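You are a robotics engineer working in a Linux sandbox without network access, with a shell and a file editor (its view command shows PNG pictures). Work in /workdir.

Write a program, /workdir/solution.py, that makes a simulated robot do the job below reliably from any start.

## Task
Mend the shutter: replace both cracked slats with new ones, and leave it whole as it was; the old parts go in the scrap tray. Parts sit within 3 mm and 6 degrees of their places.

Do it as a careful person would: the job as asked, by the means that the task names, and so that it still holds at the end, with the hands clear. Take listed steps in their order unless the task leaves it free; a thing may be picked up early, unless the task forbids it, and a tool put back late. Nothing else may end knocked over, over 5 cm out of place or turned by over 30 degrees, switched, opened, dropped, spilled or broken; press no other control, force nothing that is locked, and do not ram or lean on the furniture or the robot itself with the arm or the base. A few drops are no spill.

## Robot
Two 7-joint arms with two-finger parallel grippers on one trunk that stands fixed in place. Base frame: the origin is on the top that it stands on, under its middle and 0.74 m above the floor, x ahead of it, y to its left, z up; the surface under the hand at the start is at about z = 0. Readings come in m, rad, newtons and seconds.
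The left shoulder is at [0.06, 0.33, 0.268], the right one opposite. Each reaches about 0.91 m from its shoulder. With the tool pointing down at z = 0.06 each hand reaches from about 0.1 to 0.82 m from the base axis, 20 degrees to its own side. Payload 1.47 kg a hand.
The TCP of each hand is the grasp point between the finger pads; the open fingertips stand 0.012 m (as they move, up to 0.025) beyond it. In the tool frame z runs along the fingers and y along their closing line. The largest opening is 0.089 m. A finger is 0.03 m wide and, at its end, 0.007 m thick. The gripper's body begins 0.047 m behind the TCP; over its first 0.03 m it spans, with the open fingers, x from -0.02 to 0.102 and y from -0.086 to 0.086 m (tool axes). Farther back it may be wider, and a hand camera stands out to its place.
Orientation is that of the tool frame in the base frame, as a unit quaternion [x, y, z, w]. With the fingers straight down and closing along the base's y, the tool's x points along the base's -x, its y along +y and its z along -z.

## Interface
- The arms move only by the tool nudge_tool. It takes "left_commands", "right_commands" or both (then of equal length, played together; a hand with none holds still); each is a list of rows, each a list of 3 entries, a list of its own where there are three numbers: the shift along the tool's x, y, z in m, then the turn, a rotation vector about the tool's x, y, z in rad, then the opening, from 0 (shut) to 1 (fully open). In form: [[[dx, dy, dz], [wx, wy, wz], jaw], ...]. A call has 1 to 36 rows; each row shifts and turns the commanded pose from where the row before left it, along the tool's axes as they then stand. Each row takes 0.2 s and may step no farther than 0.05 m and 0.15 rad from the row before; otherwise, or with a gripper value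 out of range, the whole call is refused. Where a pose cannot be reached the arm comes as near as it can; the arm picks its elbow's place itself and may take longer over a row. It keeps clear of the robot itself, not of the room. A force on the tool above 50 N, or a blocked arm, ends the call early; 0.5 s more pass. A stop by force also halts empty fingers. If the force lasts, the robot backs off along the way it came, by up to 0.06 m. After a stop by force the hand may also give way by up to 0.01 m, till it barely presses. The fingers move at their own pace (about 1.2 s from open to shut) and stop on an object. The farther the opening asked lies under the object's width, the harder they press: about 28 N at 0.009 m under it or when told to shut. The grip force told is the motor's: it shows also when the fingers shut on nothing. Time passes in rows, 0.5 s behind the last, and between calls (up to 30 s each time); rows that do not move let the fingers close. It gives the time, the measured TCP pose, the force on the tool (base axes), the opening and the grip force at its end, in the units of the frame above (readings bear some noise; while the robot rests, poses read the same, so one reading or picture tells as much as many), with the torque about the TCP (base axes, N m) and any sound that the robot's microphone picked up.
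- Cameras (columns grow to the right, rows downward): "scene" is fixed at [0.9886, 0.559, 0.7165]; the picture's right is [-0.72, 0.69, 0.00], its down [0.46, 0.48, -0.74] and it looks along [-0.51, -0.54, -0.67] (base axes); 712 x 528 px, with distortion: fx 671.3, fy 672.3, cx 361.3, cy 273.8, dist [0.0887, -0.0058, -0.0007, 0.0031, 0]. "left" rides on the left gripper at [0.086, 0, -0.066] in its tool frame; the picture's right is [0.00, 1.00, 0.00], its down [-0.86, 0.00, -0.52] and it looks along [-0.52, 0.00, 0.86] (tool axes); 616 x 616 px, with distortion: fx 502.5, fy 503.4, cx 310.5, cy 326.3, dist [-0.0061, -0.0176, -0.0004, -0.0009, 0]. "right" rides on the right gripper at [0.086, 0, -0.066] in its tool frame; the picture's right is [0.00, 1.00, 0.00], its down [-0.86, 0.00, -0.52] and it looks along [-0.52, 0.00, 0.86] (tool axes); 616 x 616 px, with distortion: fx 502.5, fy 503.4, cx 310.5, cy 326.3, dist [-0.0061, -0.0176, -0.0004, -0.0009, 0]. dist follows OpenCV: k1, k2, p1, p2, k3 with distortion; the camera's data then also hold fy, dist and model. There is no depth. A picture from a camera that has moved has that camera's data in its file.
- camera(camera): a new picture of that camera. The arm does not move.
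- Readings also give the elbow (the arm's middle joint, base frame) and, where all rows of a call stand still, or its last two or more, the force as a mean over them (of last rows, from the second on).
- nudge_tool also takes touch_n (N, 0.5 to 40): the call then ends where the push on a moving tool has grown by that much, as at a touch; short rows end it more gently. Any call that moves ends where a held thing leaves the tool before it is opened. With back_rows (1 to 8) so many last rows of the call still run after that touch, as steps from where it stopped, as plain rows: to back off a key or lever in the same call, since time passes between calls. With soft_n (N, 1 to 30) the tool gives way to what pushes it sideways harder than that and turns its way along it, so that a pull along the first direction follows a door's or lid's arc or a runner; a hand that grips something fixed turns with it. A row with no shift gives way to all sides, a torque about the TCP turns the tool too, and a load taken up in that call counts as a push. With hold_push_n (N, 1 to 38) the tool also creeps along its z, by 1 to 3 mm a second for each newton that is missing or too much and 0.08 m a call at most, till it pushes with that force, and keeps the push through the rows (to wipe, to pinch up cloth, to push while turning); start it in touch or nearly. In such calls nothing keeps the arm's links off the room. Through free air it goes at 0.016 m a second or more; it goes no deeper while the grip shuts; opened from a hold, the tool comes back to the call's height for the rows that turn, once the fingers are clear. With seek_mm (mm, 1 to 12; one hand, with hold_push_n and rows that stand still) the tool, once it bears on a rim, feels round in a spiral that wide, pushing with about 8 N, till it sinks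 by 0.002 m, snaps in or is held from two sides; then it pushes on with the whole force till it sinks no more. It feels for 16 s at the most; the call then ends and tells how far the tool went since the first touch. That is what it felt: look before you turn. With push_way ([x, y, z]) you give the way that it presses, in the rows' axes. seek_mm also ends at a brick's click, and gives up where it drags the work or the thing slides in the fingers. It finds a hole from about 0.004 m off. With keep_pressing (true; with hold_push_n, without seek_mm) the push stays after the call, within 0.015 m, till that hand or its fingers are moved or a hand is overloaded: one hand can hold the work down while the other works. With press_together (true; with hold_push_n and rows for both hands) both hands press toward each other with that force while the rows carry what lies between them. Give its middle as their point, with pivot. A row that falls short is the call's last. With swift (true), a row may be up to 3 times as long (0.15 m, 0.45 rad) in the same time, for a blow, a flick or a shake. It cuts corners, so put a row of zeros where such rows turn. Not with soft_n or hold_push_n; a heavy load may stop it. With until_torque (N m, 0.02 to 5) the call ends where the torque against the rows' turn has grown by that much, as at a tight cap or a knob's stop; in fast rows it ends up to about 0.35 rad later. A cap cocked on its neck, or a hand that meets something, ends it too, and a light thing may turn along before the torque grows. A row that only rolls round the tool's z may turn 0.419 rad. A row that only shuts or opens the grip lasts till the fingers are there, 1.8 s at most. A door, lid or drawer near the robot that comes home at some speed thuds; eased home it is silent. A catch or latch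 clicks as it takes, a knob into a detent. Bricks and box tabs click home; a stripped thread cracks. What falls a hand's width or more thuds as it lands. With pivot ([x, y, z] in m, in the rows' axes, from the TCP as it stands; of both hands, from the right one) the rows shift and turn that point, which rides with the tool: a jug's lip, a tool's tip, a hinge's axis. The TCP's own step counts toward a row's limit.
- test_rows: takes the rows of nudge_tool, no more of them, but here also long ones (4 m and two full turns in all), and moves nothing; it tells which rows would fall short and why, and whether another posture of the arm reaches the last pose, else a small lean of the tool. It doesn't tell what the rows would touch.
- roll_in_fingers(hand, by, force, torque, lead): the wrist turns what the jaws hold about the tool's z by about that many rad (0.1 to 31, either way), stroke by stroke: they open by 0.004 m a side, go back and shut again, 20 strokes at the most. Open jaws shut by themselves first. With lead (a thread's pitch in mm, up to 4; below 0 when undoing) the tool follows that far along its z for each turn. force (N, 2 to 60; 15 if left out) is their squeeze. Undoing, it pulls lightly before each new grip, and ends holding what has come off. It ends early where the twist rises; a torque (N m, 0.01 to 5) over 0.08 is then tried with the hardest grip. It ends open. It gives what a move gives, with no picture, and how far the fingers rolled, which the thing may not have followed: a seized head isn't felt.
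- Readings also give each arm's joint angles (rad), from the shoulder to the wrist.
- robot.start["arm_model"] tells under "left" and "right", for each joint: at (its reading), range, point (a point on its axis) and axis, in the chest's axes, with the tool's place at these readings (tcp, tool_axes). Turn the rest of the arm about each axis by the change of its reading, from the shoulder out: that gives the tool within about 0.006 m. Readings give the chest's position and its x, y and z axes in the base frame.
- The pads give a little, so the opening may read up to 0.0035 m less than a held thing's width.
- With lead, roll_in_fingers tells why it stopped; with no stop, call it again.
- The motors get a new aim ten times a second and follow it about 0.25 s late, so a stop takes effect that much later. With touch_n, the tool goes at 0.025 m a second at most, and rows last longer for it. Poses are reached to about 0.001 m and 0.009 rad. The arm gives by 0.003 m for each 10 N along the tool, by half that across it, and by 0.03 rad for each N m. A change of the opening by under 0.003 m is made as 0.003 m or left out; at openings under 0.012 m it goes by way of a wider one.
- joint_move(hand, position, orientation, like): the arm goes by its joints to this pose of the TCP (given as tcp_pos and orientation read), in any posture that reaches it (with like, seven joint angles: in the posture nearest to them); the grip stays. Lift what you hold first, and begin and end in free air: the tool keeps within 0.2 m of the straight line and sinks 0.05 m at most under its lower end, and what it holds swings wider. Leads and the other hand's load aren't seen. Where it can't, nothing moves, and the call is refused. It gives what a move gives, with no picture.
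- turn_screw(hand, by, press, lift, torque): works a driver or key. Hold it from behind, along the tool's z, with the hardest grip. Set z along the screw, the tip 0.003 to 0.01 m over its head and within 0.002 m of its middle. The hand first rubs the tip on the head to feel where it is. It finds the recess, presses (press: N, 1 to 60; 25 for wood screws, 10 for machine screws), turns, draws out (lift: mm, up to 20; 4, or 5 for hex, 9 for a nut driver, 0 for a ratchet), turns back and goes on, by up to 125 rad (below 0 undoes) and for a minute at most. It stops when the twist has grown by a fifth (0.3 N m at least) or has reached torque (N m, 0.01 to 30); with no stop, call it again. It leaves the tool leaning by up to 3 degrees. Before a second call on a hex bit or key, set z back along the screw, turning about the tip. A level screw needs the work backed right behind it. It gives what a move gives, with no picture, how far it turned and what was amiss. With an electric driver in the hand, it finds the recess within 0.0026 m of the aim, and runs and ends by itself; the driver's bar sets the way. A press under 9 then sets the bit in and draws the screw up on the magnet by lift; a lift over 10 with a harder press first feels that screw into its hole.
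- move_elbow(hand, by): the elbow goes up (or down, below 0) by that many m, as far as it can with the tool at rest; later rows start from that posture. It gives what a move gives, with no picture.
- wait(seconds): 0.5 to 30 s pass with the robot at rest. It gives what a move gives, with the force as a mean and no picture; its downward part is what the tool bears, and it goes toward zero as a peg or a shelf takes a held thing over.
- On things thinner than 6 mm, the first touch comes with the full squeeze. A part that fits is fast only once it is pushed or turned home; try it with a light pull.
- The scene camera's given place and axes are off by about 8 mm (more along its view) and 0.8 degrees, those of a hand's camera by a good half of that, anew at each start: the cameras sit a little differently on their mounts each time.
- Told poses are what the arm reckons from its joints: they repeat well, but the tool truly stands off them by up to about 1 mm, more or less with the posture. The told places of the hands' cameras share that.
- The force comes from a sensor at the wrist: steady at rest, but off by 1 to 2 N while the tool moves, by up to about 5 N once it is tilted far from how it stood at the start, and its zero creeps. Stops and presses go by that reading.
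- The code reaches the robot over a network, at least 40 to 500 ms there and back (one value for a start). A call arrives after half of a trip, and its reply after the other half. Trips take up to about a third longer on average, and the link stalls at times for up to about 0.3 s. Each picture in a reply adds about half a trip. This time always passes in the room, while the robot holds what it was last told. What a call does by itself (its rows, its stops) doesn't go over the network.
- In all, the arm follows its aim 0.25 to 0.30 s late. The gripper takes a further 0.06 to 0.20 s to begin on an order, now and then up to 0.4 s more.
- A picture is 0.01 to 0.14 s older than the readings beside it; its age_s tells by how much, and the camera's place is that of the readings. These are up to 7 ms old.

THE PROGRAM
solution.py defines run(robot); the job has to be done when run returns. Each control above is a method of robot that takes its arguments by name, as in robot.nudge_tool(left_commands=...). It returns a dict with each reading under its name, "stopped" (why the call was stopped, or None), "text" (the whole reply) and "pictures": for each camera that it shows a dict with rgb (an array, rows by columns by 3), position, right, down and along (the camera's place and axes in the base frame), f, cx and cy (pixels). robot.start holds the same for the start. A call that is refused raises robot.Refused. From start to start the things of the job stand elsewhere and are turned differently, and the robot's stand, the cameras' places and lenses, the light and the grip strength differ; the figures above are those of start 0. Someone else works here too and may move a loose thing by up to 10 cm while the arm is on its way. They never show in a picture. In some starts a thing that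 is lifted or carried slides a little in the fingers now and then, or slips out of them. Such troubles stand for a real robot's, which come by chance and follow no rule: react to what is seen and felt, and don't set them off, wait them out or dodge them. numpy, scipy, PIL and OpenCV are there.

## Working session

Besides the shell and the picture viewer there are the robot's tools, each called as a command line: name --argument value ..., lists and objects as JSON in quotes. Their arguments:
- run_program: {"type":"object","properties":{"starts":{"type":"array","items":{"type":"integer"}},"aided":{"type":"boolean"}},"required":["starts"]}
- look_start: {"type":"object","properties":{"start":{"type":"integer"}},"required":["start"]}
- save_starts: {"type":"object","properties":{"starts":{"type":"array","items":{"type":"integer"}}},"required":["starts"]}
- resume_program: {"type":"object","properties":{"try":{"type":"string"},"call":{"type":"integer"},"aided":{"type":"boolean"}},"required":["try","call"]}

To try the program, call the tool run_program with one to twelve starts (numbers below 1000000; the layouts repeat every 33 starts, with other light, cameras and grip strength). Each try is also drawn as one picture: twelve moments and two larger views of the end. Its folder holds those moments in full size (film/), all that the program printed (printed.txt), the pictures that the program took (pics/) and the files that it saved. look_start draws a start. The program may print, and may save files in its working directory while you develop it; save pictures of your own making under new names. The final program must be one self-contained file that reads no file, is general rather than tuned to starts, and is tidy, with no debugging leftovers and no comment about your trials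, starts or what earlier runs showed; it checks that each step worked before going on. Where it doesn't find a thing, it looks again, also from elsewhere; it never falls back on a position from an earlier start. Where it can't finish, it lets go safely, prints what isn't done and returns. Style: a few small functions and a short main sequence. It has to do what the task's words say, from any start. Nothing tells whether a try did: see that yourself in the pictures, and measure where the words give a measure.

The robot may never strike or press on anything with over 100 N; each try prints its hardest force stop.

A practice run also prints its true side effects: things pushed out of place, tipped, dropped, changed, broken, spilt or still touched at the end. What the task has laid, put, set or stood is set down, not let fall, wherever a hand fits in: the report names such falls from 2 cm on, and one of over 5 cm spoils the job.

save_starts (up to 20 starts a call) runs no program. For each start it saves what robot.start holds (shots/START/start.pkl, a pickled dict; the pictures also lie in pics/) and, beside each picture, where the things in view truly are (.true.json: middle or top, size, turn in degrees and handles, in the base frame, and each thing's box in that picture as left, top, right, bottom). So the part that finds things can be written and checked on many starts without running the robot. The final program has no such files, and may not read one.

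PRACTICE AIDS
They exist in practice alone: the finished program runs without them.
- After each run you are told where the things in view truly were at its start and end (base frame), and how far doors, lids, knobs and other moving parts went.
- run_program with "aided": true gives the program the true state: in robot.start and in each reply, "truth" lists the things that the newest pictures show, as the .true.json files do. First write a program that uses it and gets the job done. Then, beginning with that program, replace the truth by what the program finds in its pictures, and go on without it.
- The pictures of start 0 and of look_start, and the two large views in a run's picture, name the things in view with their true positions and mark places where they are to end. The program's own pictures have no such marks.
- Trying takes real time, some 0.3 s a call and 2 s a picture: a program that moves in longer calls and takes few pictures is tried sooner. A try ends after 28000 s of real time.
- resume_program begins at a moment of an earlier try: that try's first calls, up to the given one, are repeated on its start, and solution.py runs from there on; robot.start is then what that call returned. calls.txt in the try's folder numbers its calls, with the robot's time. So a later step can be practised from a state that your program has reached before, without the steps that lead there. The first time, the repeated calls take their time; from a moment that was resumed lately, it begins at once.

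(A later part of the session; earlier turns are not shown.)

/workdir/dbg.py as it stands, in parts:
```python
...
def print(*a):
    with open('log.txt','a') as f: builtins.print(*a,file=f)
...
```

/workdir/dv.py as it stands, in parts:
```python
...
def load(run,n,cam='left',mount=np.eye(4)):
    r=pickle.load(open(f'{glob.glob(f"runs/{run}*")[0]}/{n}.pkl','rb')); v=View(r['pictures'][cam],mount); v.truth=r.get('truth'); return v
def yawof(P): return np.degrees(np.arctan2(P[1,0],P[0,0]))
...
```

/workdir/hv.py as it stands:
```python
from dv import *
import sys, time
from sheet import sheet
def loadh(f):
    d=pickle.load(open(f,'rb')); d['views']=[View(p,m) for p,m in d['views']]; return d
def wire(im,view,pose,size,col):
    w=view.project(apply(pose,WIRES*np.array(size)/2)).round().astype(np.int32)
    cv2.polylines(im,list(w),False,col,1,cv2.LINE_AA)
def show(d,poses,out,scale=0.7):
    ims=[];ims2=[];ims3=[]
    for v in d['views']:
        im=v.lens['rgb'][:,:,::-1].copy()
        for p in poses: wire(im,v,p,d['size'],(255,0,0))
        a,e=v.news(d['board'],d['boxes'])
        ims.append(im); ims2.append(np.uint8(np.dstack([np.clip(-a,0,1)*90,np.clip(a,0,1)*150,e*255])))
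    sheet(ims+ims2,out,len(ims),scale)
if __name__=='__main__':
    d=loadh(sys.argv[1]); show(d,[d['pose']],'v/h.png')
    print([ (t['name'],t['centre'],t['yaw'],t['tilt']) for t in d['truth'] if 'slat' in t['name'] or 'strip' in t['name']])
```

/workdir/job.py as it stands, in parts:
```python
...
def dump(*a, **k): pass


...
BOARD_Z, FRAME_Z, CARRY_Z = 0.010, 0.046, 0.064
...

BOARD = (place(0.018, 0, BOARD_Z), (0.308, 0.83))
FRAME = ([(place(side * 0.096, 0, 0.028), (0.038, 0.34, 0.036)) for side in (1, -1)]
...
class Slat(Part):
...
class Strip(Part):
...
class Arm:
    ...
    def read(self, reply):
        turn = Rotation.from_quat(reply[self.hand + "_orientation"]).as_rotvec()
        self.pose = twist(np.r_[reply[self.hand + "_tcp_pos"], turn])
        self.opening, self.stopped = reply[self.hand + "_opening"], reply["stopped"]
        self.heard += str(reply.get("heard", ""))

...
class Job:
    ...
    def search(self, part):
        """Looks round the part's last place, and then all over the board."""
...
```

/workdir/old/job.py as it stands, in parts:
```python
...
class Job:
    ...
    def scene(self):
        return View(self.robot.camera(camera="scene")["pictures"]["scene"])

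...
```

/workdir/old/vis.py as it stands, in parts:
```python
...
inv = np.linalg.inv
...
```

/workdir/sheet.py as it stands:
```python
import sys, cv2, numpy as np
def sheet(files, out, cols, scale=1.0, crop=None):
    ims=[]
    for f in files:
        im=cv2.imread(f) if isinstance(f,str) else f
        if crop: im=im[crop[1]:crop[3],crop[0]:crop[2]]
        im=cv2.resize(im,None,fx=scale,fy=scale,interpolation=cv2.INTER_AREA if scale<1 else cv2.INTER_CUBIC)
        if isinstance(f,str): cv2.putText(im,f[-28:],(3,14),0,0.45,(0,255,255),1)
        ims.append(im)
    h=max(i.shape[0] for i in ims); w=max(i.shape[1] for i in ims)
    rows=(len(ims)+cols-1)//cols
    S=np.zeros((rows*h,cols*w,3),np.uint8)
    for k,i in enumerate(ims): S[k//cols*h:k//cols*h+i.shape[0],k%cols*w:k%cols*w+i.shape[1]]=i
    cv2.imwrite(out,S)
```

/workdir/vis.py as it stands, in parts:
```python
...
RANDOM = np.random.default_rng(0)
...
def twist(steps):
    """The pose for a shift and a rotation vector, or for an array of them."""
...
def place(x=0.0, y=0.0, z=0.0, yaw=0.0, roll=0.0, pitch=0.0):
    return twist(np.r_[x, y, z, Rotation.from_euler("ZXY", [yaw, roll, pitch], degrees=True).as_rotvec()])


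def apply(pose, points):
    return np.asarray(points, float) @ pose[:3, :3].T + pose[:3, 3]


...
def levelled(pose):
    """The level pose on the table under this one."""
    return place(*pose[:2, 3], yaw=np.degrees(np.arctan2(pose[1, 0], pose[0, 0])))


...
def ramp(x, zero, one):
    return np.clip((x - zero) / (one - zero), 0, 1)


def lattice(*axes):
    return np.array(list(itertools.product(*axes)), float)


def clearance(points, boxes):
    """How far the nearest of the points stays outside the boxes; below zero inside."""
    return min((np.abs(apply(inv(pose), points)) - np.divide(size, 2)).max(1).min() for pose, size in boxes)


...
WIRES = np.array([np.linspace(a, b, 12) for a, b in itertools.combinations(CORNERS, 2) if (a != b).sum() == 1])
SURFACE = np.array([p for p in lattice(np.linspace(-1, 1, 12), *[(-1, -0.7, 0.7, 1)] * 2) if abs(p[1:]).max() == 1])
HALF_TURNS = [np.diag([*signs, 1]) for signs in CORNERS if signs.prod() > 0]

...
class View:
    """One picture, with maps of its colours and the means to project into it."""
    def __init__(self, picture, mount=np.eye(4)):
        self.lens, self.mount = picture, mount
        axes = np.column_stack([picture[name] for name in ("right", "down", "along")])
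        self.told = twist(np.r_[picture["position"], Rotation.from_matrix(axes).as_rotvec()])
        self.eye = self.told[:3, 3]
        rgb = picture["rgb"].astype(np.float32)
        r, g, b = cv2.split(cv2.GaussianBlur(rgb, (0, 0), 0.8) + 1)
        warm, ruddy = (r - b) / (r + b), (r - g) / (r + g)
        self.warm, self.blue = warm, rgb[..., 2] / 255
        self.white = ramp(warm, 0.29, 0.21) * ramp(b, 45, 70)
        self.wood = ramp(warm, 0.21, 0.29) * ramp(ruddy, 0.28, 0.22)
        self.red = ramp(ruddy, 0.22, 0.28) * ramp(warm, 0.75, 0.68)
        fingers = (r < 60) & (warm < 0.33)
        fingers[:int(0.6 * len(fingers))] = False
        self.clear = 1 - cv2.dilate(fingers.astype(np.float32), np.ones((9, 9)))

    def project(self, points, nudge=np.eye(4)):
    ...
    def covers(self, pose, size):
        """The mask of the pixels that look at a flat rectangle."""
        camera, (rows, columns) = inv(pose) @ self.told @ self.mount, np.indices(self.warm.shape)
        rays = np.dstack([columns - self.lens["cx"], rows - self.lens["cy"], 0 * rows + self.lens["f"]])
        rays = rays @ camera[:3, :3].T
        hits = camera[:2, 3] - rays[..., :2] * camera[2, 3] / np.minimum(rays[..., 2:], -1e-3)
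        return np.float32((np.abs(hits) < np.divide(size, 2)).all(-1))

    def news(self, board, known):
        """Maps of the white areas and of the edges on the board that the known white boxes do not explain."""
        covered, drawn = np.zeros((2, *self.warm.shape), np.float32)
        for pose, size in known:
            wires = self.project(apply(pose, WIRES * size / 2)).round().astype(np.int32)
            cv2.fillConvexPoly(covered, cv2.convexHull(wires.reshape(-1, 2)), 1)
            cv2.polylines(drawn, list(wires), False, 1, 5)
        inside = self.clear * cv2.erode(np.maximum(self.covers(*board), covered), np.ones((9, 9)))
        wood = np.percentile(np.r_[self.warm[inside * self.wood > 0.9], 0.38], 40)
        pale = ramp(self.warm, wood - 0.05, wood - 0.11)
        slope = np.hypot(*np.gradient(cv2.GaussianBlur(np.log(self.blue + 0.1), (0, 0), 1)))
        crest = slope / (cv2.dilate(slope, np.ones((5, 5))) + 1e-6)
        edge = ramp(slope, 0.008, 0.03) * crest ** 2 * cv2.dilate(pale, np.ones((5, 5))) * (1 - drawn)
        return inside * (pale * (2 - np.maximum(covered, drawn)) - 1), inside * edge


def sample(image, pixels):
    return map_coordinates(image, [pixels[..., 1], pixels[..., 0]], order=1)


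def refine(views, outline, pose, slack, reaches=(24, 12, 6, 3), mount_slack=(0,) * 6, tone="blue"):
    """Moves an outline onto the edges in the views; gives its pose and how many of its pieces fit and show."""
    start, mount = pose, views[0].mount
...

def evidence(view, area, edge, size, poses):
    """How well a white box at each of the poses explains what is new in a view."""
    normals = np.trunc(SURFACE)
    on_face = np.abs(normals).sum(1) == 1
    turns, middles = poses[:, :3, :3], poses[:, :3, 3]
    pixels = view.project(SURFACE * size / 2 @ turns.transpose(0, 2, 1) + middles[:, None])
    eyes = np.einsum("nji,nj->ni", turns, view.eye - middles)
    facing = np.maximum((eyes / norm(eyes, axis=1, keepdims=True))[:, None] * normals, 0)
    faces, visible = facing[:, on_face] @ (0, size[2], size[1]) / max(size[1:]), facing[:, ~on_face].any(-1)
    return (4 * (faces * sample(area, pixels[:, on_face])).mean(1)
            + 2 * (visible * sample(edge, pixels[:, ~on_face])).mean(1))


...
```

```bash
cd /workdir && cp vis.py old/vis_b.py && cp job.py old/job_b.py && python - <<'EOF'
import re
s=open('vis.py').read()
a=s.index('    def news(self'); b=s.index('def sample(')
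s=s[:a]+'''    def news(self, board, known):
        """Maps of what the known white boxes do not explain: white areas, edges by direction, and dark spots."""
        covered, drawn = np.zeros((2, *self.warm.shape), np.float32)
        for pose, size in known:
            wires = self.project(apply(pose, WIRES * size / 2)).round().astype(np.int32)
            cv2.fillConvexPoly(covered, cv2.convexHull(wires.reshape(-1, 2)), 1)
            cv2.polylines(drawn, list(wires), False, 1, 5)
        inside = self.clear * cv2.erode(np.maximum(self.covers(*board), covered), np.ones((9, 9)))
        wood = np.percentile(np.r_[self.warm[inside * self.wood > 0.9], 0.38], 40)
        pale = ramp(self.warm, wood - 0.05, wood - 0.11)
        tone = cv2.GaussianBlur(np.log(self.blue + 0.1), (0, 0), 1)
        down, right = np.gradient(tone)
        slope, turn = np.hypot(down, right), 2 * np.arctan2(down, right)
        crest = slope / (cv2.dilate(slope, np.ones((5, 5))) + 1e-6)
        edge = ramp(slope, 0.005, 0.025) * crest ** 2 * cv2.dilate(pale, np.ones((5, 5))) * (1 - drawn)
        spot = np.min([cv2.morphologyEx(tone, cv2.MORPH_BLACKHAT, np.uint8(line))
                       for line in (np.ones((1, 27)), np.ones((27, 1)), np.eye(21), np.eye(21)[::-1])], 0)
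        return inside * np.float32([pale * (2 - np.maximum(covered, drawn)) - 1, edge * np.cos(turn),
                                    edge * np.sin(turn), ramp(spot, 0.3, 0.7)])


'''+s[b:]
a=s.index('def evidence(')
s=s[:a]+'''def relief(boxes, centre, span=0.3, cell=0.002):
    """A function that gives how far points lie above the boxes round a level pose."""
    axis = np.arange(-span, span, cell)
    spots, tops = apply(centre, lattice(axis, axis, [0])), 0
    for pose, size in boxes:
        ends = [(side * np.divide(size, 2) - apply(inv(pose), spots)) / (pose[2, :3] + 1e-9) for side in (1, -1)]
        bottom, top = np.minimum(*ends).max(1), np.maximum(*ends).min(1)
        tops = np.maximum(tops, top * (bottom < top))
    tops = cv2.erode(tops.reshape(len(axis), -1).T.copy(), np.ones((2, 2)))
    return lambda points: points[..., 2] - sample(tops, (apply(inv(centre), points) + span) / cell)


def evidence(view, maps, part, poses):
    """How well the part at each of the poses explains what is new in a view."""
    def pixels(points):
        return view.project(points @ poses[:, :3, :3].transpose(0, 2, 1) + poses[:, None, :3, 3])

    area, cosine, sine, spot = maps
    eyes = np.einsum("nji,nj->ni", poses[:, :3, :3], view.eye - poses[:, :3, 3])
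    eyes = (eyes / norm(eyes, axis=1, keepdims=True))[:, None]
    shown = np.maximum(eyes * np.trunc(FACES), 0) @ (0, part.size[2], part.size[1]) / max(part.size[1:])
    score = 4 * (shown * sample(area, pixels(FACES * part.size / 2))).mean(1)
    points = RIMS * (part.size / 2 - 0.3 * part.radius)
    here = pixels(points)
    right, down = (pixels(points + 0.001 * (np.abs(RIMS) < 1)) - here).transpose(2, 0, 1)
    turn, shown = 2 * np.arctan2(down, right), (eyes * np.trunc(RIMS) > 0).any(-1)
    score -= 3 * (shown * (sample(cosine, here) * np.cos(turn) + sample(sine, here) * np.sin(turn))).mean(1)
    for x, side in lattice(part.holes, (1, -1)):
        hole = pixels(np.array([(x, 0, side * part.size[2] / 2)]))
        score += 0.4 * (ramp(side * eyes[..., 2], 0.1, 0.4) * sample(spot, hole))[:, 0]
    return score


def hunt(views, board, known, solid, part, centre):
    """Finds a loose white part that rests in any attitude round a level pose; gives its pose and score."""
    def gaps(poses):
        return above(SURFACE * part.size / 2 @ poses[:, :3, :3].transpose(0, 2, 1) + poses[:, None, :3, 3]).min(1)

    above, news = relief(solid, centre), [view.news(board, known) for view in views]
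    steps = RANDOM.uniform((-0.13, -0.13, 0, -1, -1, -1), (0.13, 0.13, 0, 1, 1, 1), (12000, 6))
    angles = steps[:, 3:] ** 3 * (90, 15, 45) + (0, 0, 90) * RANDOM.integers(2, size=(len(steps), 1))
    steps[:, 3:] = Rotation.from_euler("ZYX", angles, degrees=True).as_rotvec()
    poses = centre @ twist(steps)
    poses[:, 2, 3] -= gaps(poses)
    for blur in (10, 5, 2.5, 1.2):
        maps = [[cv2.GaussianBlur(image, (0, 0), blur) for image in images] for images in news]
        for _ in range(8):
            scores = np.mean([evidence(view, images, part, poses) for view, images in zip(views, maps)], 0)
            scores -= 100 * np.maximum(-gaps(poses), 0) + 15 * np.maximum(gaps(poses), 0)
            best = poses[np.argsort(-scores)[:100]]
            spread = blur * np.array([0.0015, 0.0005, 0.0005, 0.04, 0.004, 0.006]) * RANDOM.lognormal(0, 0.8, (900, 6))
            poses = np.concatenate([best, np.repeat(best, 9, 0) @ twist(RANDOM.normal(0, spread))])
            poses[100::2, 2, 3] -= gaps(poses[100::2])
    return poses[0], scores.max()
'''
s=s.replace('''HALF_TURNS =''','''FACES = SURFACE[np.abs(np.trunc(SURFACE)).sum(1) == 1]
RIMS = np.array([p for p in lattice(np.linspace(-1, 1, 14), *[(-1, -0.4, 0.4, 1)] * 2) if (abs(p) == 1).sum() == 2])
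HALF_TURNS =''')
open('vis.py','w').write(s)
EOF
cat > he.py <<'EOF'
"""offline evaluation of hunt"""
from hv import *
import job, vis, os, re
cv2.setNumThreads(1)
from multiprocessing import Pool
def target(d):
    kind='strip' if d['size'][0]>0.2 else 'slat'
    c=[t for t in d['truth'] if kind in t['name'] and 'centre' in t and min(norm(p[:3,3]-t['centre']) for p,s in d['boxes'])>0.008]
    return c[0] if len(c)==1 else None
def solid(d):
    if 'solid' in d: return d['solid']
    sh=d['board'][0]@inv(job.BOARD[0]); tr=sh@place(0.01,-0.31)
    return [(sh@p,s) for p,s in job.FIXTURES]+[(tr@p,s) for p,s in job.TRAY]+d['boxes']
def partof(d): return job.Strip() if d['size'][0]>0.2 else job.Slat()
def one(f):
    d=loadh(f); t=target(d)
    if t is None: return None
    t0=time.time(); pose,score=hunt(d['views'],d['board'],d['boxes'],solid(d),partof(d),d['centre'])
    pickle.dump(pose,open(f.replace('/h','/o'),'wb'))
    off=np.abs(apply(inv(d['centre']),t['centre'])[:2]).max()
    e=apply(inv(levelled(pose)),t['centre'])-(0,0,pose[2,3])
    strip=d['size'][0]>0.2
    tilt=np.degrees(np.arccos(abs(pose[2,2 if strip else 1]))); tt=min(t['tilt'],180-t['tilt'])
    dy=(yawof(pose)-t['yaw']-(0 if strip else 90)+90)%180-90
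    bad='BAD' if abs(e[0])>0.008 or abs(e[1])>0.004 or abs(e[2])>0.003 or abs(tilt-tt)>10 else ''
    return f"{f[5:-4]:18s}{'strip' if strip else 'slat '} off {off*1000:3.0f} z {t['centre'][2]*1000:2.0f} score {score:.2f} err {np.round(e*1000)} yaw {dy:.0f} tilt {tilt:.0f}/{tt} {time.time()-t0:.0f}s {bad}"
if __name__=='__main__':
    fs=[f for f in sorted(glob.glob('runs/*/h*.pkl')) if re.search(sys.argv[1],f)]
    with Pool(2) as p:
        for r in p.imap(one,fs):
            if r: print(r,flush=True)
EOF
OMP_NUM_THREADS=1 python he.py '013|014|016_start(7|12|15)|016_start6/h(035|091|131|257|296)'
```

```text
013_start2/h200   strip off  56 z 59 score 0.49 err [-1. -1. -2.] yaw -0 tilt 3/3 7s 
013_start2/h206   strip off  64 z 59 score 0.43 err [ 30.  20. -24.] yaw -14 tilt 20/3 6s BAD
013_start2/h212   strip off 176 z 59 score 0.26 err [-68.   0.  -2.] yaw -3 tilt 29/3 6s BAD
013_start2/h218   strip off 194 z 59 score 0.28 err [ -3.  47. -47.] yaw -32 tilt 28/3 5s BAD
013_start2/h224   strip off 109 z 59 score 0.53 err [ 26.   1. -12.] yaw -7 tilt 40/3 6s BAD
013_start2/h230   strip off  55 z 59 score 0.45 err [ 38.  33. -28.] yaw -21 tilt 40/3 6s BAD
013_start2/h236   strip off 156 z 59 score 0.39 err [-1. -3.  1.] yaw -1 tilt 2/3 6s 
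013_start2/h242   strip off 336 z 59 score 0.19 err [-125.  -27.  -33.] yaw -22 tilt 46/3 6s BAD
014_start4/h126   slat  off  10 z 50 score 0.81 err [-2. -1. -0.] yaw 0 tilt 2/0 6s 
014_start4/h164   slat  off  44 z 29 score 0.76 err [  6.  -3. -15.] yaw -3 tilt 56/54 6s BAD
014_start4/h178   slat  off   1 z 29 score 0.83 err [  6.  -6. -15.] yaw -7 tilt 59/54 6s BAD
014_start6/h078   slat  off   2 z 14 score 2.11 err [-1. -2. -2.] yaw 1 tilt 2/0 6s 
014_start6/h092   slat  off   1 z 14 score 2.08 err [-0. -1. -1.] yaw 0 tilt 4/0 6s 
014_start6/h106   slat  off  13 z 14 score 2.15 err [-0. -2. -1.] yaw -0 tilt 2/0 6s 
014_start6/h136   slat  off  27 z 14 score 1.74 err [-0. -3. -7.] yaw 0 tilt 18/0 6s BAD
014_start7/h091   slat  off  16 z 50 score 0.85 err [-4.  1.  0.] yaw -0 tilt 5/0 6s 
014_start7/h122   slat  off  36 z 48 score 1.01 err [-2.  1. -1.] yaw -0 tilt 6/0 5s 
014_start7/h136   slat  off  14 z 48 score 0.94 err [-2. -0.  1.] yaw -0 tilt 3/0 5s 
016_start12/h059  strip off   1 z 17 score 2.25 err [-1.  0. -0.] yaw 0 tilt 1/0 6s 
016_start12/h089  slat  off  44 z 50 score 0.50 err [-1. 26. -4.] yaw -1 tilt 6/0 6s BAD
016_start12/h095  slat  off 164 z 50 score 0.36 err [11. 45. -9.] yaw -0 tilt 86/0 6s BAD
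016_start12/h101  slat  off  40 z 50 score 0.53 err [ 0. 25. -6.] yaw -1 tilt 4/0 6s BAD
016_start12/h126  slat  off  72 z 18 score 1.75 err [-0. -0. -1.] yaw -1 tilt 1/0 6s 
016_start12/h132  slat  off   1 z 18 score 2.01 err [-1. -1. -1.] yaw -1 tilt 1/0 6s 
016_start12/h174  slat  off   6 z 22 score 1.45 err [-1. -1. -1.] yaw -0 tilt 14/18 6s 
016_start15/h176  strip off   1 z 17 score 2.84 err [ 1.  0. -1.] yaw -1 tilt 3/0 6s 
016_start6/h035   strip off   0 z 54 score 1.67 err [-1. -2. -1.] yaw 1 tilt 16/0 6s BAD
016_start6/h091   slat  off  17 z 18 score 2.06 err [-0. -2. -1.] yaw -0 tilt 4/0 6s 
016_start6/h131   slat  off  22 z 14 score 2.07 err [-0. -2. -1.] yaw 0 tilt 4/0 6s 
016_start6/h257   slat  off   5 z 32 score 0.87 err [-7. -0. -6.] yaw 11 tilt 89/90 6s BAD
016_start6/h296   strip off   3 z 17 score 2.43 err [ 1. -1. -0.] yaw -0 tilt 4/0 6s 
016_start7/h056   strip off  43 z 57 score 0.59 err [-0.  1.  1.] yaw -0 tilt 4/2 6s 
016_start7/h062   strip off  68 z 57 score 0.42 err [-0.  2.  0.] yaw -0 tilt 3/2 6s 
016_start7/h068   strip off 154 z 57 score 0.23 err [-3. -0.  4.] yaw -2 tilt 1/2 6s BAD
016_start7/h074   strip off 254 z 57 score 0.30 err [-64. 128.  -0.] yaw -84 tilt 25/2 6s BAD
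016_start7/h080   strip off 102 z 57 score 0.44 err [-66. 108.   0.] yaw -86 tilt 88/2 6s BAD
016_start7/h086   strip off 102 z 57 score 0.29 err [-0.  4. -3.] yaw 1 tilt 4/2 6s 
016_start7/h092   strip off 276 z 57 score 0.21 err [ -63. -155.   -4.] yaw -85 tilt 8/2 6s BAD
```

```bash
cd /workdir && python - <<'EOF'
s=open('vis.py').read()
a=s.index('def relief('); b=s.index('def evidence(')
s=s[:a]+s[b:]
s=s.replace('''    return min((np.abs(apply(inv(pose), points)) - np.divide(size, 2)).max(1).min() for pose, size in boxes)''',
'''    rows, gaps = np.float32(points).reshape(-1, 3).T, np.inf
    for pose, size in boxes:
        way = np.float32(inv(pose))
        gaps = np.minimum(gaps, (np.abs(way[:3, :3] @ rows + way[:3, 3:]) - np.float32(size)[:, None] / 2).max(0))
    return gaps.reshape(np.shape(points)[:-1]).min(-1)''')
s=s.replace('''    return np.asarray(points, float) @ pose[:3, :3].T + pose[:3, 3]''','''    shift = pose[:3, 3] if pose.ndim == 2 else pose[:, None, :3, 3]
    return np.asarray(points, float) @ pose[..., :3, :3].swapaxes(-1, -2) + shift''')
a=s.index('        edge = ramp(slope'); b=s.index('def sample(')
s=s[:a]+'''        edge = ramp(slope, 0.005, 0.025) * crest ** 2
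        area = pale * (2 - np.maximum(covered, drawn) - 2 * edge * ramp(slope, 0.01, 0.04)) - 1
        edge *= cv2.dilate(pale, np.ones((5, 5))) * (1 - drawn)
        spot = np.min([cv2.morphologyEx(tone, cv2.MORPH_BLACKHAT, np.uint8(line))
                       for line in (np.ones((1, 27)), np.ones((27, 1)), np.eye(21), np.eye(21)[::-1])], 0)
        return inside * np.float32([area, edge * np.cos(turn), edge * np.sin(turn), ramp(spot, 0.3, 0.7)])


'''+s[b:]
a=s.index('def evidence(')
s=s[:a]+'''def evidence(view, maps, part, poses):
    """How well the part at each of the poses explains what is new in a view."""
    area, cosine, sine, spot = maps
    eyes = apply(inv(poses), [view.eye])
    eyes /= norm(eyes, axis=-1, keepdims=True)
    shown = np.maximum(eyes * np.trunc(FACES), 0) @ (0, part.size[2], part.size[1]) / max(part.size[1:])
    score = 4 * (shown * sample(area, view.project(apply(poses, FACES * part.size / 2)))).mean(1)
    points = RIMS * (part.size / 2 - 0.3 * part.radius)
    here, ahead = (view.project(apply(poses, points + step * (np.abs(RIMS) < 1))) for step in (0, 0.001))
    turn, shown = 2 * np.arctan2(*(ahead - here).T[::-1]).T, (eyes * np.trunc(RIMS) > 0).any(-1)
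    score -= 3 * (shown * (sample(cosine, here) * np.cos(turn) + sample(sine, here) * np.sin(turn))).mean(1)
    for x, side in lattice(part.holes, (1, -1)):
        hole = view.project(apply(poses, [(x, 0, side * part.size[2] / 2)]))
        score += 0.4 * (ramp(side * eyes[..., 2], 0.1, 0.4) * sample(spot, hole))[:, 0]
    return score


def hunt(views, board, known, solid, part, centre, poses=None):
    """Finds a loose white part that rests in any attitude round a level pose; gives its pose and score."""
    def rate(poses):
        gaps = clearance(apply(poses, SURFACE * part.size / 2), solid)
        return (np.mean([evidence(view, images, part, poses) for view, images in zip(views, maps)], 0)
                - 100 * np.maximum(-gaps, 0) - 15 * np.maximum(gaps, 0))

    news = [view.news(board, known) for view in views]
    if poses is None:
        steps = RANDOM.normal(0, (0.04, 0.05, 0, 1, 1, 1), (12000, 6))
        angles = steps[:, 3:] * np.abs(steps[:, 3:]) * (20, 3, 10) + (0, 0, 90) * RANDOM.integers(2, size=(len(steps), 1))
        steps[:, 3:] = Rotation.from_euler("ZYX", angles, degrees=True).as_rotvec()
        poses = centre @ twist(steps)
        poses[:, 2, 3] = np.abs(poses[:, 2, :3]) @ part.size / 2 + RANDOM.choice((0.012, 0.048), len(poses))
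    for blur, count in ((8, 400), (4, 150), (2, 40), (1, 10)):
        gains = np.array([1, blur ** 0.7, blur ** 0.7, max(blur / 4, 1) ** 2])
        maps = [[cv2.GaussianBlur(image, (0, 0), blur) * gain for image, gain in zip(images, gains)] for images in news]
        poses = poses[np.argsort(-rate(poses))[:count]]
        count=len(poses)
        for _ in range(10):
            spread = RANDOM.lognormal(-0.5, 1, (count, 1200 // count, 6)) * (0.002, 0.0005, 0.0005, 0.04, 0.004, 0.006)
            spread[:, 0] = 0
            moved = (poses[:, None] @ twist(RANDOM.normal(0, blur * spread).reshape(-1, 6)).reshape(count, -1, 4, 4))
            scores = rate(moved.reshape(-1, 4, 4)).reshape(count, -1)
            poses = moved[range(count), scores.argmax(1)]
    return poses[scores.max(1).argmax()], scores.max()
'''
open('vis.py','w').write(s)
s=open('he.py').read()
s=s.replace("    pickle.dump(pose","""    strip=d['size'][0]>0.2
    T=np.array([place(*t['centre'],yaw=t['yaw']-(0 if strip else 90),roll=(0 if strip else 90)+k*t['tilt']) for k in (1,-1,0)]*30)
    tp,ts=hunt(d['views'],d['board'],d['boxes'],solid(d),partof(d),d['centre'],T) if len(sys.argv)>2 else (T[0],0)
    pickle.dump(tp,open(f.replace('/h','/t'),'wb'))
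    pickle.dump(pose""").replace("score {score:.2f} err","score {score:.2f}/{ts:.2f}({norm(tp[:3,3]-t['centre'])*1000:.0f}) err")
s=s.replace("return [(sh@p,s) for p,s in job.FIXTURES]+[(tr@p,s) for p,s in job.TRAY]+d['boxes']","""fr=[(sh@place(side*0.1,0,0.028),(0.03,0.34,0.036)) for side in (1,-1)]
    return [(sh@p,s) for p,s in job.FIXTURES]+[(tr@p,s) for p,s in job.TRAY]+fr+d['boxes'][2:]""")
open('he.py','w').write(s)
EOF
OMP_NUM_THREADS=1 python he.py '013_start2/h(200|206|224|230)|014_start[47]|014_start6/h136|016_start7/h0(56|62|80|86)|016_start12/h(089|101|174)|016_start6/h(035|131|257)' 1
```

```text
013_start2/h200   strip off  56 z 59 score 0.44/0.44(3) err [-1. -1. -2.] yaw 0 tilt 6/3 15s 
013_start2/h206   strip off  64 z 59 score 0.47/0.48(8) err [ -2.  -0. -12.] yaw -2 tilt 32/3 15s BAD
013_start2/h224   strip off 109 z 59 score 0.50/0.57(15) err [-11.  -4.  -8.] yaw 0 tilt 39/3 16s BAD
013_start2/h230   strip off  55 z 59 score 0.50/0.51(14) err [14.  0. -1.] yaw -1 tilt 31/3 15s BAD
014_start4/h126   slat  off  10 z 50 score 0.78/0.79(3) err [-2. -1. -1.] yaw 0 tilt 5/0 14s 
014_start4/h164   slat  off  44 z 29 score 1.16/1.16(2) err [-1. -1. -2.] yaw 0 tilt 54/54 13s 
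014_start4/h178   slat  off   1 z 29 score 1.08/1.08(1) err [-0. -0. -0.] yaw 0 tilt 55/54 13s 
014_start6/h136   slat  off  27 z 14 score 1.94/1.94(3) err [-0. -2. -2.] yaw 0 tilt 4/0 14s 
014_start7/h091   slat  off  16 z 50 score 0.85/0.84(3) err [-3.  1.  0.] yaw -0 tilt 5/0 13s 
014_start7/h122   slat  off  36 z 48 score 1.04/1.04(2) err [-2.  1. -1.] yaw 0 tilt 3/0 15s 
014_start7/h136   slat  off  14 z 48 score 0.91/0.91(2) err [-2.  1. -1.] yaw -0 tilt 3/0 12s 
016_start12/h089  slat  off  44 z 50 score 0.92/0.92(3) err [-2. -1. -1.] yaw -1 tilt 6/0 14s 
016_start12/h101  slat  off  40 z 50 score 0.96/0.97(1) err [ 0. -1. -1.] yaw -0 tilt 7/0 12s 
016_start12/h174  slat  off   6 z 22 score 1.33/1.33(2) err [-1. -1. -1.] yaw -0 tilt 14/18 12s 
016_start6/h035   strip off   0 z 54 score 1.74/1.74(3) err [-2. -2. -2.] yaw 0 tilt 16/0 14s BAD
016_start6/h131   slat  off  22 z 14 score 1.99/1.99(3) err [-0. -2. -1.] yaw 0 tilt 4/0 13s 
016_start6/h257   slat  off   5 z 32 score 0.78/0.78(35) err [-35.  -1.  -0.] yaw 11 tilt 90/90 13s BAD
016_start7/h056   strip off  43 z 57 score 0.56/0.56(2) err [0. 1. 1.] yaw -0 tilt 4/2 15s 
016_start7/h062   strip off  68 z 57 score 0.35/0.38(2) err [ 1.  4. -2.] yaw 1 tilt 5/2 13s 
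016_start7/h080   strip off 102 z 57 score 0.31/0.49(2) err [-65. 108.   0.] yaw -85 tilt 87/2 13s BAD
016_start7/h086   strip off 102 z 57 score 0.14/0.26(2) err [-70. -93.  -6.] yaw -80 tilt 89/2 14s BAD
```

```bash
cd /workdir && cat > hv.py <<'EOF'
from dv import *
import sys, time
from sheet import sheet
def loadh(f):
    d=pickle.load(open(f,'rb')); d['views']=[View(p,m) for p,m in d['views']]; return d
def wire(im,view,pose,size,col):
    w=view.project(apply(pose,WIRES*np.array(size)/2)).round().astype(np.int32)
    cv2.polylines(im,list(w),False,col,1,cv2.LINE_AA)
def show(d,poses,out,scale=0.7):
    ims=[];ims2=[];ims3=[]
    for v in d['views']:
        im=v.lens['rgb'][:,:,::-1].copy()
        for p,c in zip(poses,((255,0,0),(0,200,0))): wire(im,v,p,d['size'],c)
        a,c,s,sp=v.news(d['board'],d['boxes']); e=np.hypot(c,s)
        m=np.dstack([np.clip(-a,0,1)*90,np.clip(a,0,1)*150,e*255]); m=np.maximum(m,sp[...,None]*255)
        ims.append(im); ims2.append(np.uint8(m))
    sheet(ims+ims2,out,len(ims),scale)
if __name__=='__main__':
    import os
    f='runs/'+sys.argv[1]+'.pkl'
    d=loadh(f); o=f.replace('/h','/o')
    show(d,[pickle.load(open(o,'rb')) if os.path.exists(o) else d['pose']],'v/h.png')
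EOF
python hv.py 013_start2/h224; cp v/h.png v/h1.png; python hv.py 016_start6/h035
```

```text
(no output)
```

View /workdir/v/h1.png

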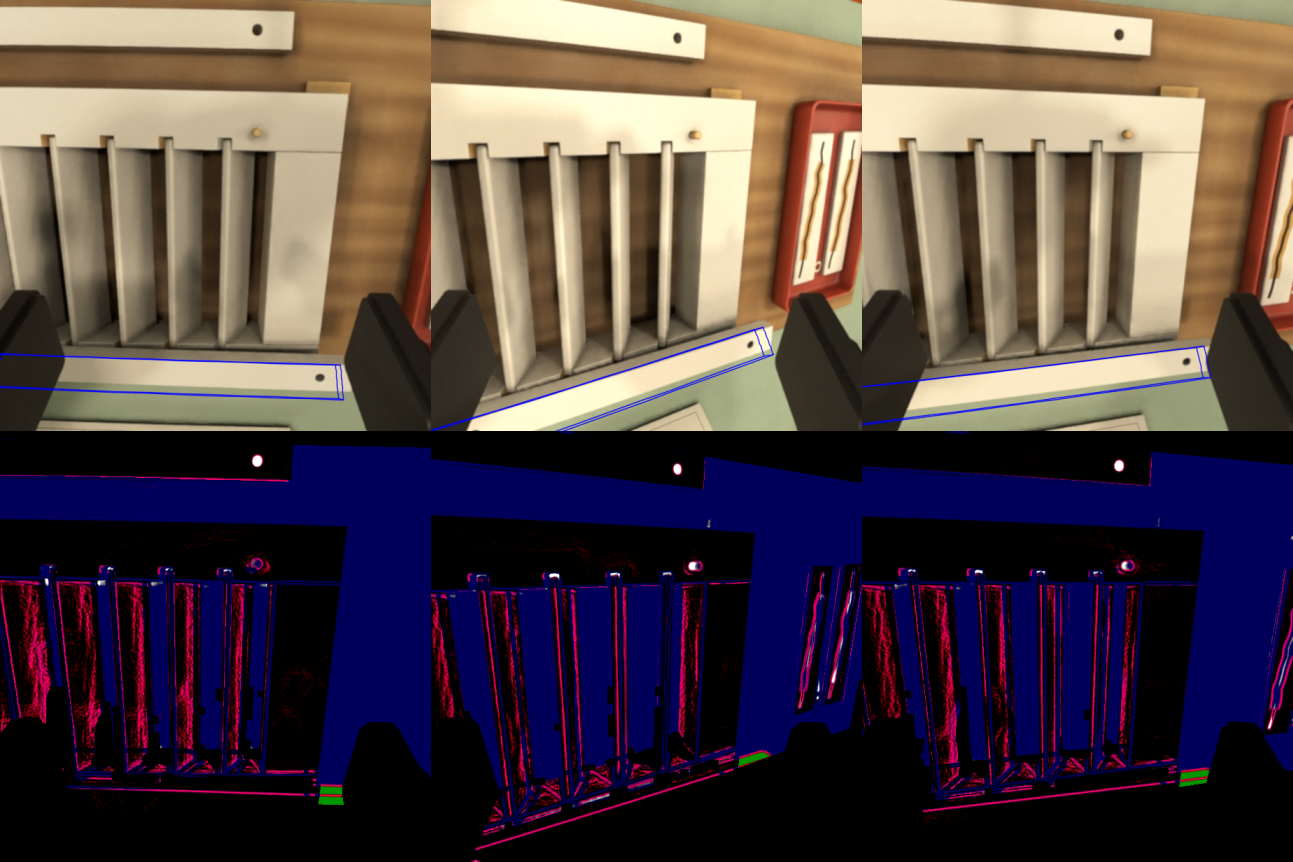

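View /workdir/v/h.png

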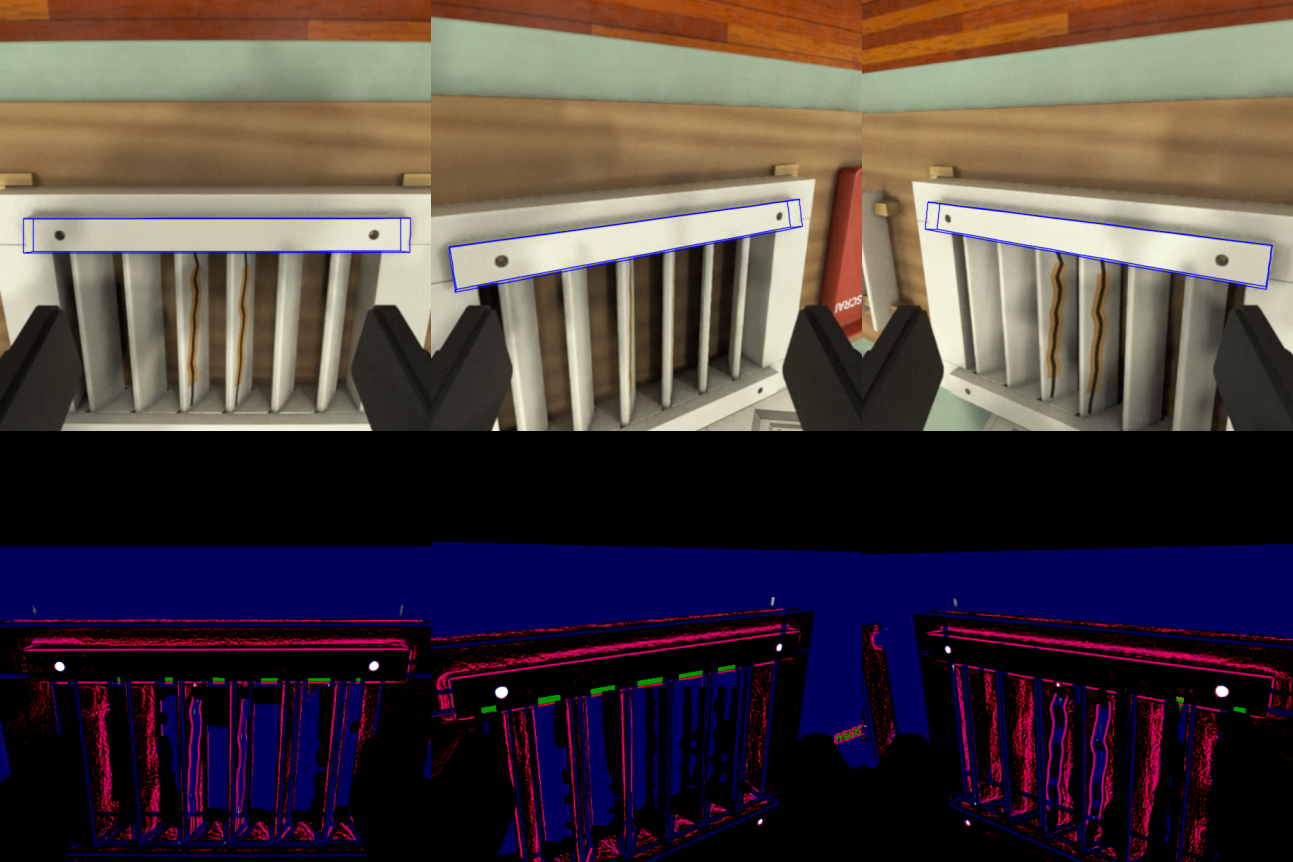

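```bash
cd /workdir && python - <<'EOF'
import json,glob,cv2,numpy as np
from sheet import sheet
for s in (0,9,10,22):
    T=json.load(open(glob.glob(f'shots/{s}/pics/*scene*.true.json')[0]))
    T=T['things'] if isinstance(T,dict) and 'things' in T else T
    for t in T:
        if any(k in t['name'] for k in('leaflet','tub','shorts','board','frame','shutter ')) and 'slat' not in t['name']: print(s,{k:v for k,v in t.items() if k!='box'})
ims=[cv2.imread(glob.glob(f'shots/{s}/pics/*scene.png')[0]) for s in (0,3,7,9,10,14,17,20,22,25,29,31)]
sheet(ims,'v/s.png',4,0.5)
EOF
```

```text
0 {'name': 'shutter frame', 'centre': [0.483, 0.06, 0.033], 'size': [0.34, 0.235, 0.045], 'yaw': 90.0, 'tilt': 0, 'foot_top_z': [0.01, 0.055]}
0 {'name': 'shutter leaflet', 'centre': [0.189, 0.032, 0.133], 'size': [0.42, 0.193, 0.265], 'yaw': 87.0, 'tilt': 0, 'foot_top_z': [0.0, 0.265]}
0 {'name': 'shutter work board', 'centre': [0.505, 0.06, 0.014], 'size': [0.84, 0.32, 0.028], 'yaw': 90.0, 'tilt': 0, 'foot_top_z': [0.0, 0.028]}
9 {'name': 'shutter leaflet', 'centre': [0.299, 0.32, 0.133], 'size': [0.42, 0.193, 0.265], 'yaw': 51.0, 'tilt': 0, 'foot_top_z': [0.0, 0.265]}
9 {'name': 'shutter frame', 'centre': [0.454, 0.055, 0.033], 'size': [0.34, 0.235, 0.045], 'yaw': 45.0, 'tilt': 0, 'foot_top_z': [0.01, 0.055]}
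9 {'name': 'shutter work board', 'centre': [0.47, 0.039, 0.014], 'size': [0.84, 0.32, 0.028], 'yaw': 45.0, 'tilt': 0, 'foot_top_z': [0.0, 0.028]}
10 {'name': 'shutter frame', 'centre': [0.483, 0.16, 0.033], 'size': [0.34, 0.235, 0.045], 'yaw': 90.0, 'tilt': 0, 'foot_top_z': [0.01, 0.055]}
10 {'name': 'shutter leaflet', 'centre': [0.203, 0.052, 0.133], 'size': [0.42, 0.193, 0.265], 'yaw': 85.0, 'tilt': 0, 'foot_top_z': [0.0, 0.265]}
10 {'name': 'shutter work board', 'centre': [0.505, 0.16, 0.014], 'size': [0.84, 0.32, 0.028], 'yaw': 90.0, 'tilt': 0, 'foot_top_z': [0.0, 0.028]}
22 {'name': 'shutter leaflet', 'centre': [0.232, 0.25, 0.133], 'size': [0.42, 0.193, 0.265], 'yaw': 50.0, 'tilt': 0, 'foot_top_z': [0.0, 0.265]}
22 {'name': 'shutter frame', 'centre': [0.454, 0.055, 0.033], 'size': [0.34, 0.235, 0.045], 'yaw': 45.0, 'tilt': 0, 'foot_top_z': [0.01, 0.055]}
22 {'name': 'shutter work board', 'centre': [0.47, 0.039, 0.014], 'size': [0.84, 0.32, 0.028], 'yaw': 45.0, 'tilt': 0, 'foot_top_z': [0.0, 0.028]}
```

View /workdir/v/s.png

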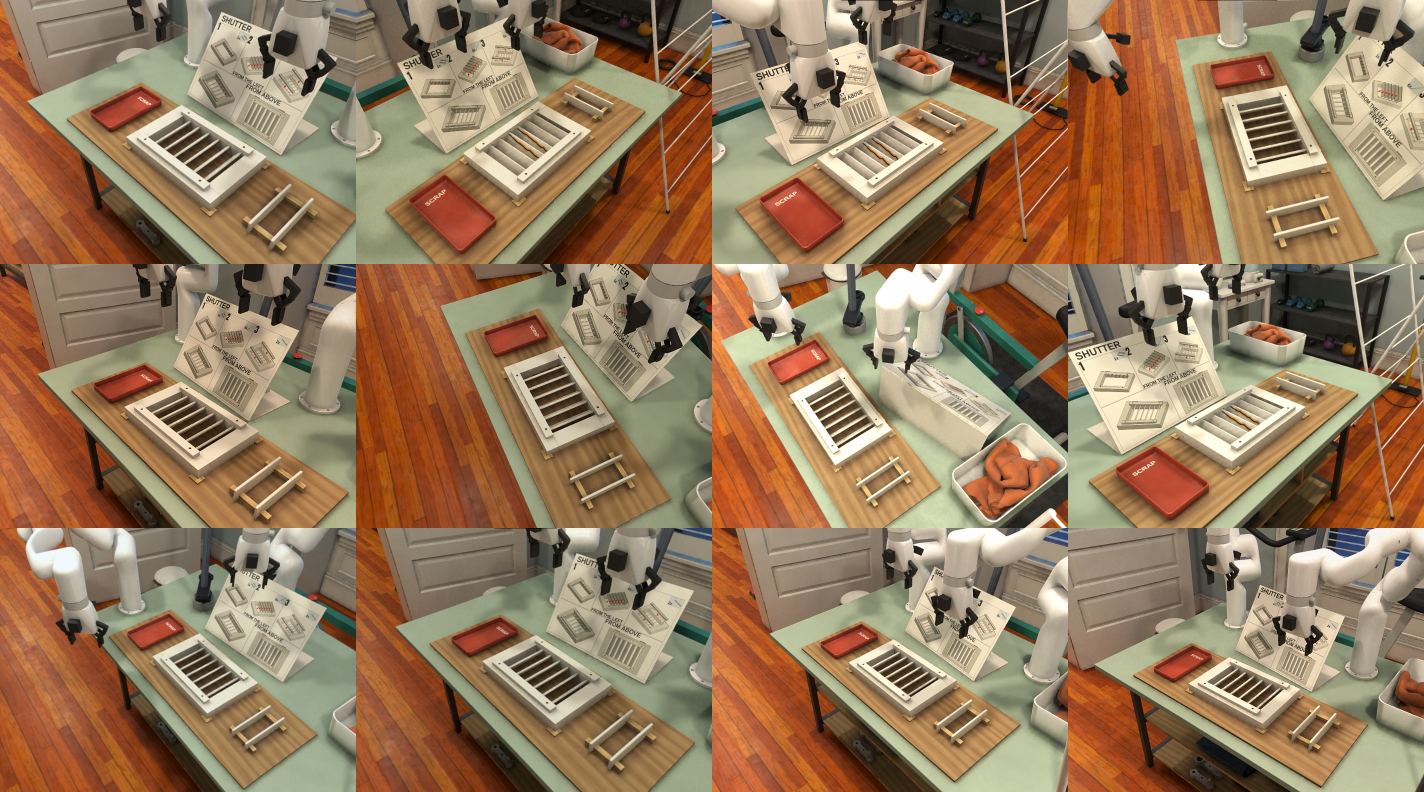

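```bash
cd /workdir && python - <<'EOF'
from hv import *
for f in ['013_start2/h224','016_start6/h035','016_start7/h056','016_start12/h059','016_start15/h176','014_start4/h126','012_start27/h077','012_start5/h076']:
    d=loadh('runs/'+f+'.pkl'); v=d['views'][0]
    r,g,b=cv2.split(cv2.GaussianBlur(v.lens['rgb'].astype(np.float32),(0,0),0.8)+1)
    green=(2*g-r-b)/(2*g+r+b)
    ruddy=(r-g)/(r+g)
    ins=v.covers(*d['board'])>0
    sh=d['board'][0]
    out=(v.covers(sh@place(0.01,0,-0.01),(0.36,0.9))>0)&(cv2.dilate(ins.astype(np.uint8),np.ones((25,25)))==0)&(v.clear>0)
    w=ins&(v.white>0.9)&(v.clear>0)
    P=lambda a:np.round(np.percentile(a,[2,20,50,80,98]),3) if len(a) else None
    print(f,'white',P(ruddy[w]),'table',P(ruddy[out]))
EOF
```

```text
013_start2/h224 white [0.029 0.036 0.044 0.049 0.059] table [-0.006  0.003  0.075  0.152  0.165]
016_start6/h035 white [0.001 0.008 0.013 0.02  0.065] table [-0.052 -0.047 -0.044 -0.04   0.114]
016_start7/h056 white [-0.001  0.001  0.019  0.025  0.053] table None
016_start12/h059 white [0.009 0.029 0.039 0.046 0.077] table [-0.016 -0.012 -0.007  0.026  0.098]
016_start15/h176 white [0.019 0.025 0.031 0.037 0.069] table [-0.031 -0.027 -0.024 -0.02   0.09 ]
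014_start4/h126 white [0.03  0.042 0.05  0.053 0.074] table NoneTraceback (most recent call last):
  File "<stdin>", line 7, in <module>
KeyError: 'board'
```

```bash
cd /workdir && python - <<'EOF'
s=open('vis.py').read()
s=s.replace("self.warm, self.blue = warm, rgb[..., 2] / 255","self.warm, self.ruddy, self.blue = warm, ruddy, rgb[..., 2] / 255")
a=s.index('        inside = self.clear * cv2.erode'); b=s.index('        spot = np.min(')
s=s[:a]+'''        inside = self.clear * np.maximum(self.covers(*board), covered)
        wood = np.percentile(np.r_[self.warm[inside * self.wood > 0.9], 0.38], 40)
        white = np.median(np.r_[self.ruddy[covered * self.white > 0.9], 0.02])
        pale = ramp(self.warm, wood - 0.05, wood - 0.11) * np.maximum(ramp(self.ruddy, white - 0.04, white - 0.025), covered)
        tone = cv2.GaussianBlur(np.log(self.blue + 0.1), (0, 0), 1)
        down, right = np.gradient(tone - cv2.medianBlur(np.uint8(np.clip(100*tone+240,0,255)),1)*0 - 0.8 * cv2.GaussianBlur(tone, (0, 0), 3))
        slope, turn = np.hypot(down, right), 2 * np.arctan2(down, right)
        crest = slope / (cv2.dilate(slope, np.ones((9, 9))) + 1e-6)
        edge = ramp(slope, 0.003, 0.015) * crest ** 2
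        area = pale * (2 - np.maximum(covered, drawn) - 2 * edge * ramp(slope, 0.007, 0.025)) - 1
        edge *= cv2.dilate(pale, np.ones((5, 5))) * (1 - drawn)
'''+s[b:]
s=s.replace("tone - cv2.medianBlur(np.uint8(np.clip(100*tone+240,0,255)),1)*0 - 0.8","tone - 0.8")
s=s.replace("(eyes * np.trunc(RIMS) > 0).any(-1)","ramp(eyes * np.trunc(RIMS), 0, 0.3).max(-1)")
open('vis.py','w').write(s)
s=open('job.py').read()
s=s.replace("BOARD = (place(0.018, 0, BOARD_Z), (0.308, 0.83))","BOARD = (place(0.03), (0.38, 0.88))")
open('job.py','w').write(s)
s=open('hv.py').read()
s=s.replace("; return d","""
    if d['board'][1][0]<0.32: d['board']=(d['board'][0]@place(0.012,0,-0.01),(0.38,0.88))
    return d""")
open('hv.py','w').write(s)
EOF
OMP_NUM_THREADS=1 python he.py '013_start2/h(200|206|224|230)|014_start[47]|014_start6/h136|016_start7/h0(56|62|80|86)|016_start12/h(089|101|174)|016_start6/h(035|131|257)'; python hv.py 013_start2/h224
```

```text
013_start2/h200   strip off  56 z 59 score 0.53/0.00(0) err [-1. -1. -2.] yaw -0 tilt 4/3 8s 
013_start2/h206   strip off  64 z 59 score 0.51/0.00(0) err [14. -1. -3.] yaw 0 tilt 5/3 8s BAD
013_start2/h224   strip off 109 z 59 score 0.27/0.00(0) err [-44.   2. -11.] yaw -3 tilt 40/3 8s BAD
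013_start2/h230   strip off  55 z 59 score 0.55/0.00(0) err [14. -1. -3.] yaw 0 tilt 4/3 8s BAD
014_start4/h126   slat  off  10 z 50 score 0.63/0.00(0) err [-2. -0. -1.] yaw 0 tilt 5/0 8s 
014_start4/h164   slat  off  44 z 29 score 0.95/0.00(0) err [-2. -1. -1.] yaw -0 tilt 54/54 8s 
014_start4/h178   slat  off   1 z 29 score 0.93/0.00(0) err [-0. -1.  1.] yaw -0 tilt 55/54 8s 
014_start6/h136   slat  off  27 z 14 score 1.60/0.00(0) err [-0. -2. -2.] yaw 0 tilt 3/0 8s 
014_start7/h091   slat  off  16 z 50 score 0.70/0.00(0) err [-3.  1.  0.] yaw -0 tilt 5/0 9s 
014_start7/h122   slat  off  36 z 48 score 0.80/0.00(0) err [-2.  1. -1.] yaw 0 tilt 4/0 9s 
014_start7/h136   slat  off  14 z 48 score 0.70/0.00(0) err [-2.  1. -1.] yaw -0 tilt 3/0 8s 
016_start12/h089  slat  off  44 z 50 score 0.75/0.00(0) err [-0. -1. -0.] yaw -1 tilt 4/0 8s 
016_start12/h101  slat  off  40 z 50 score 0.78/0.00(0) err [-0. -1. -1.] yaw -0 tilt 5/0 8s 
016_start12/h174  slat  off   6 z 22 score 1.10/0.00(0) err [-1. -1. -1.] yaw -0 tilt 14/18 8s 
016_start6/h035   strip off   0 z 54 score 1.33/0.00(0) err [-1. -0.  0.] yaw 0 tilt 1/0 9s 
016_start6/h131   slat  off  22 z 14 score 1.65/0.00(0) err [-0. -2. -1.] yaw 0 tilt 3/0 8s 
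016_start6/h257   slat  off   5 z 32 score 0.62/0.00(0) err [-35.  -1.  -0.] yaw 11 tilt 90/90 9s BAD
016_start7/h056   strip off  43 z 57 score 0.50/0.00(0) err [1. 2. 1.] yaw -1 tilt 3/2 9s 
016_start7/h062   strip off  68 z 57 score 0.39/0.00(0) err [-1.  2.  0.] yaw -0 tilt 3/2 9s 
016_start7/h080   strip off 102 z 57 score 0.25/0.00(0) err [-65. 109.   0.] yaw -85 tilt 88/2 9s BAD
016_start7/h086   strip off 102 z 57 score 0.17/0.00(0) err [ 128. -106.    1.] yaw 88 tilt 3/2 9s BAD
```

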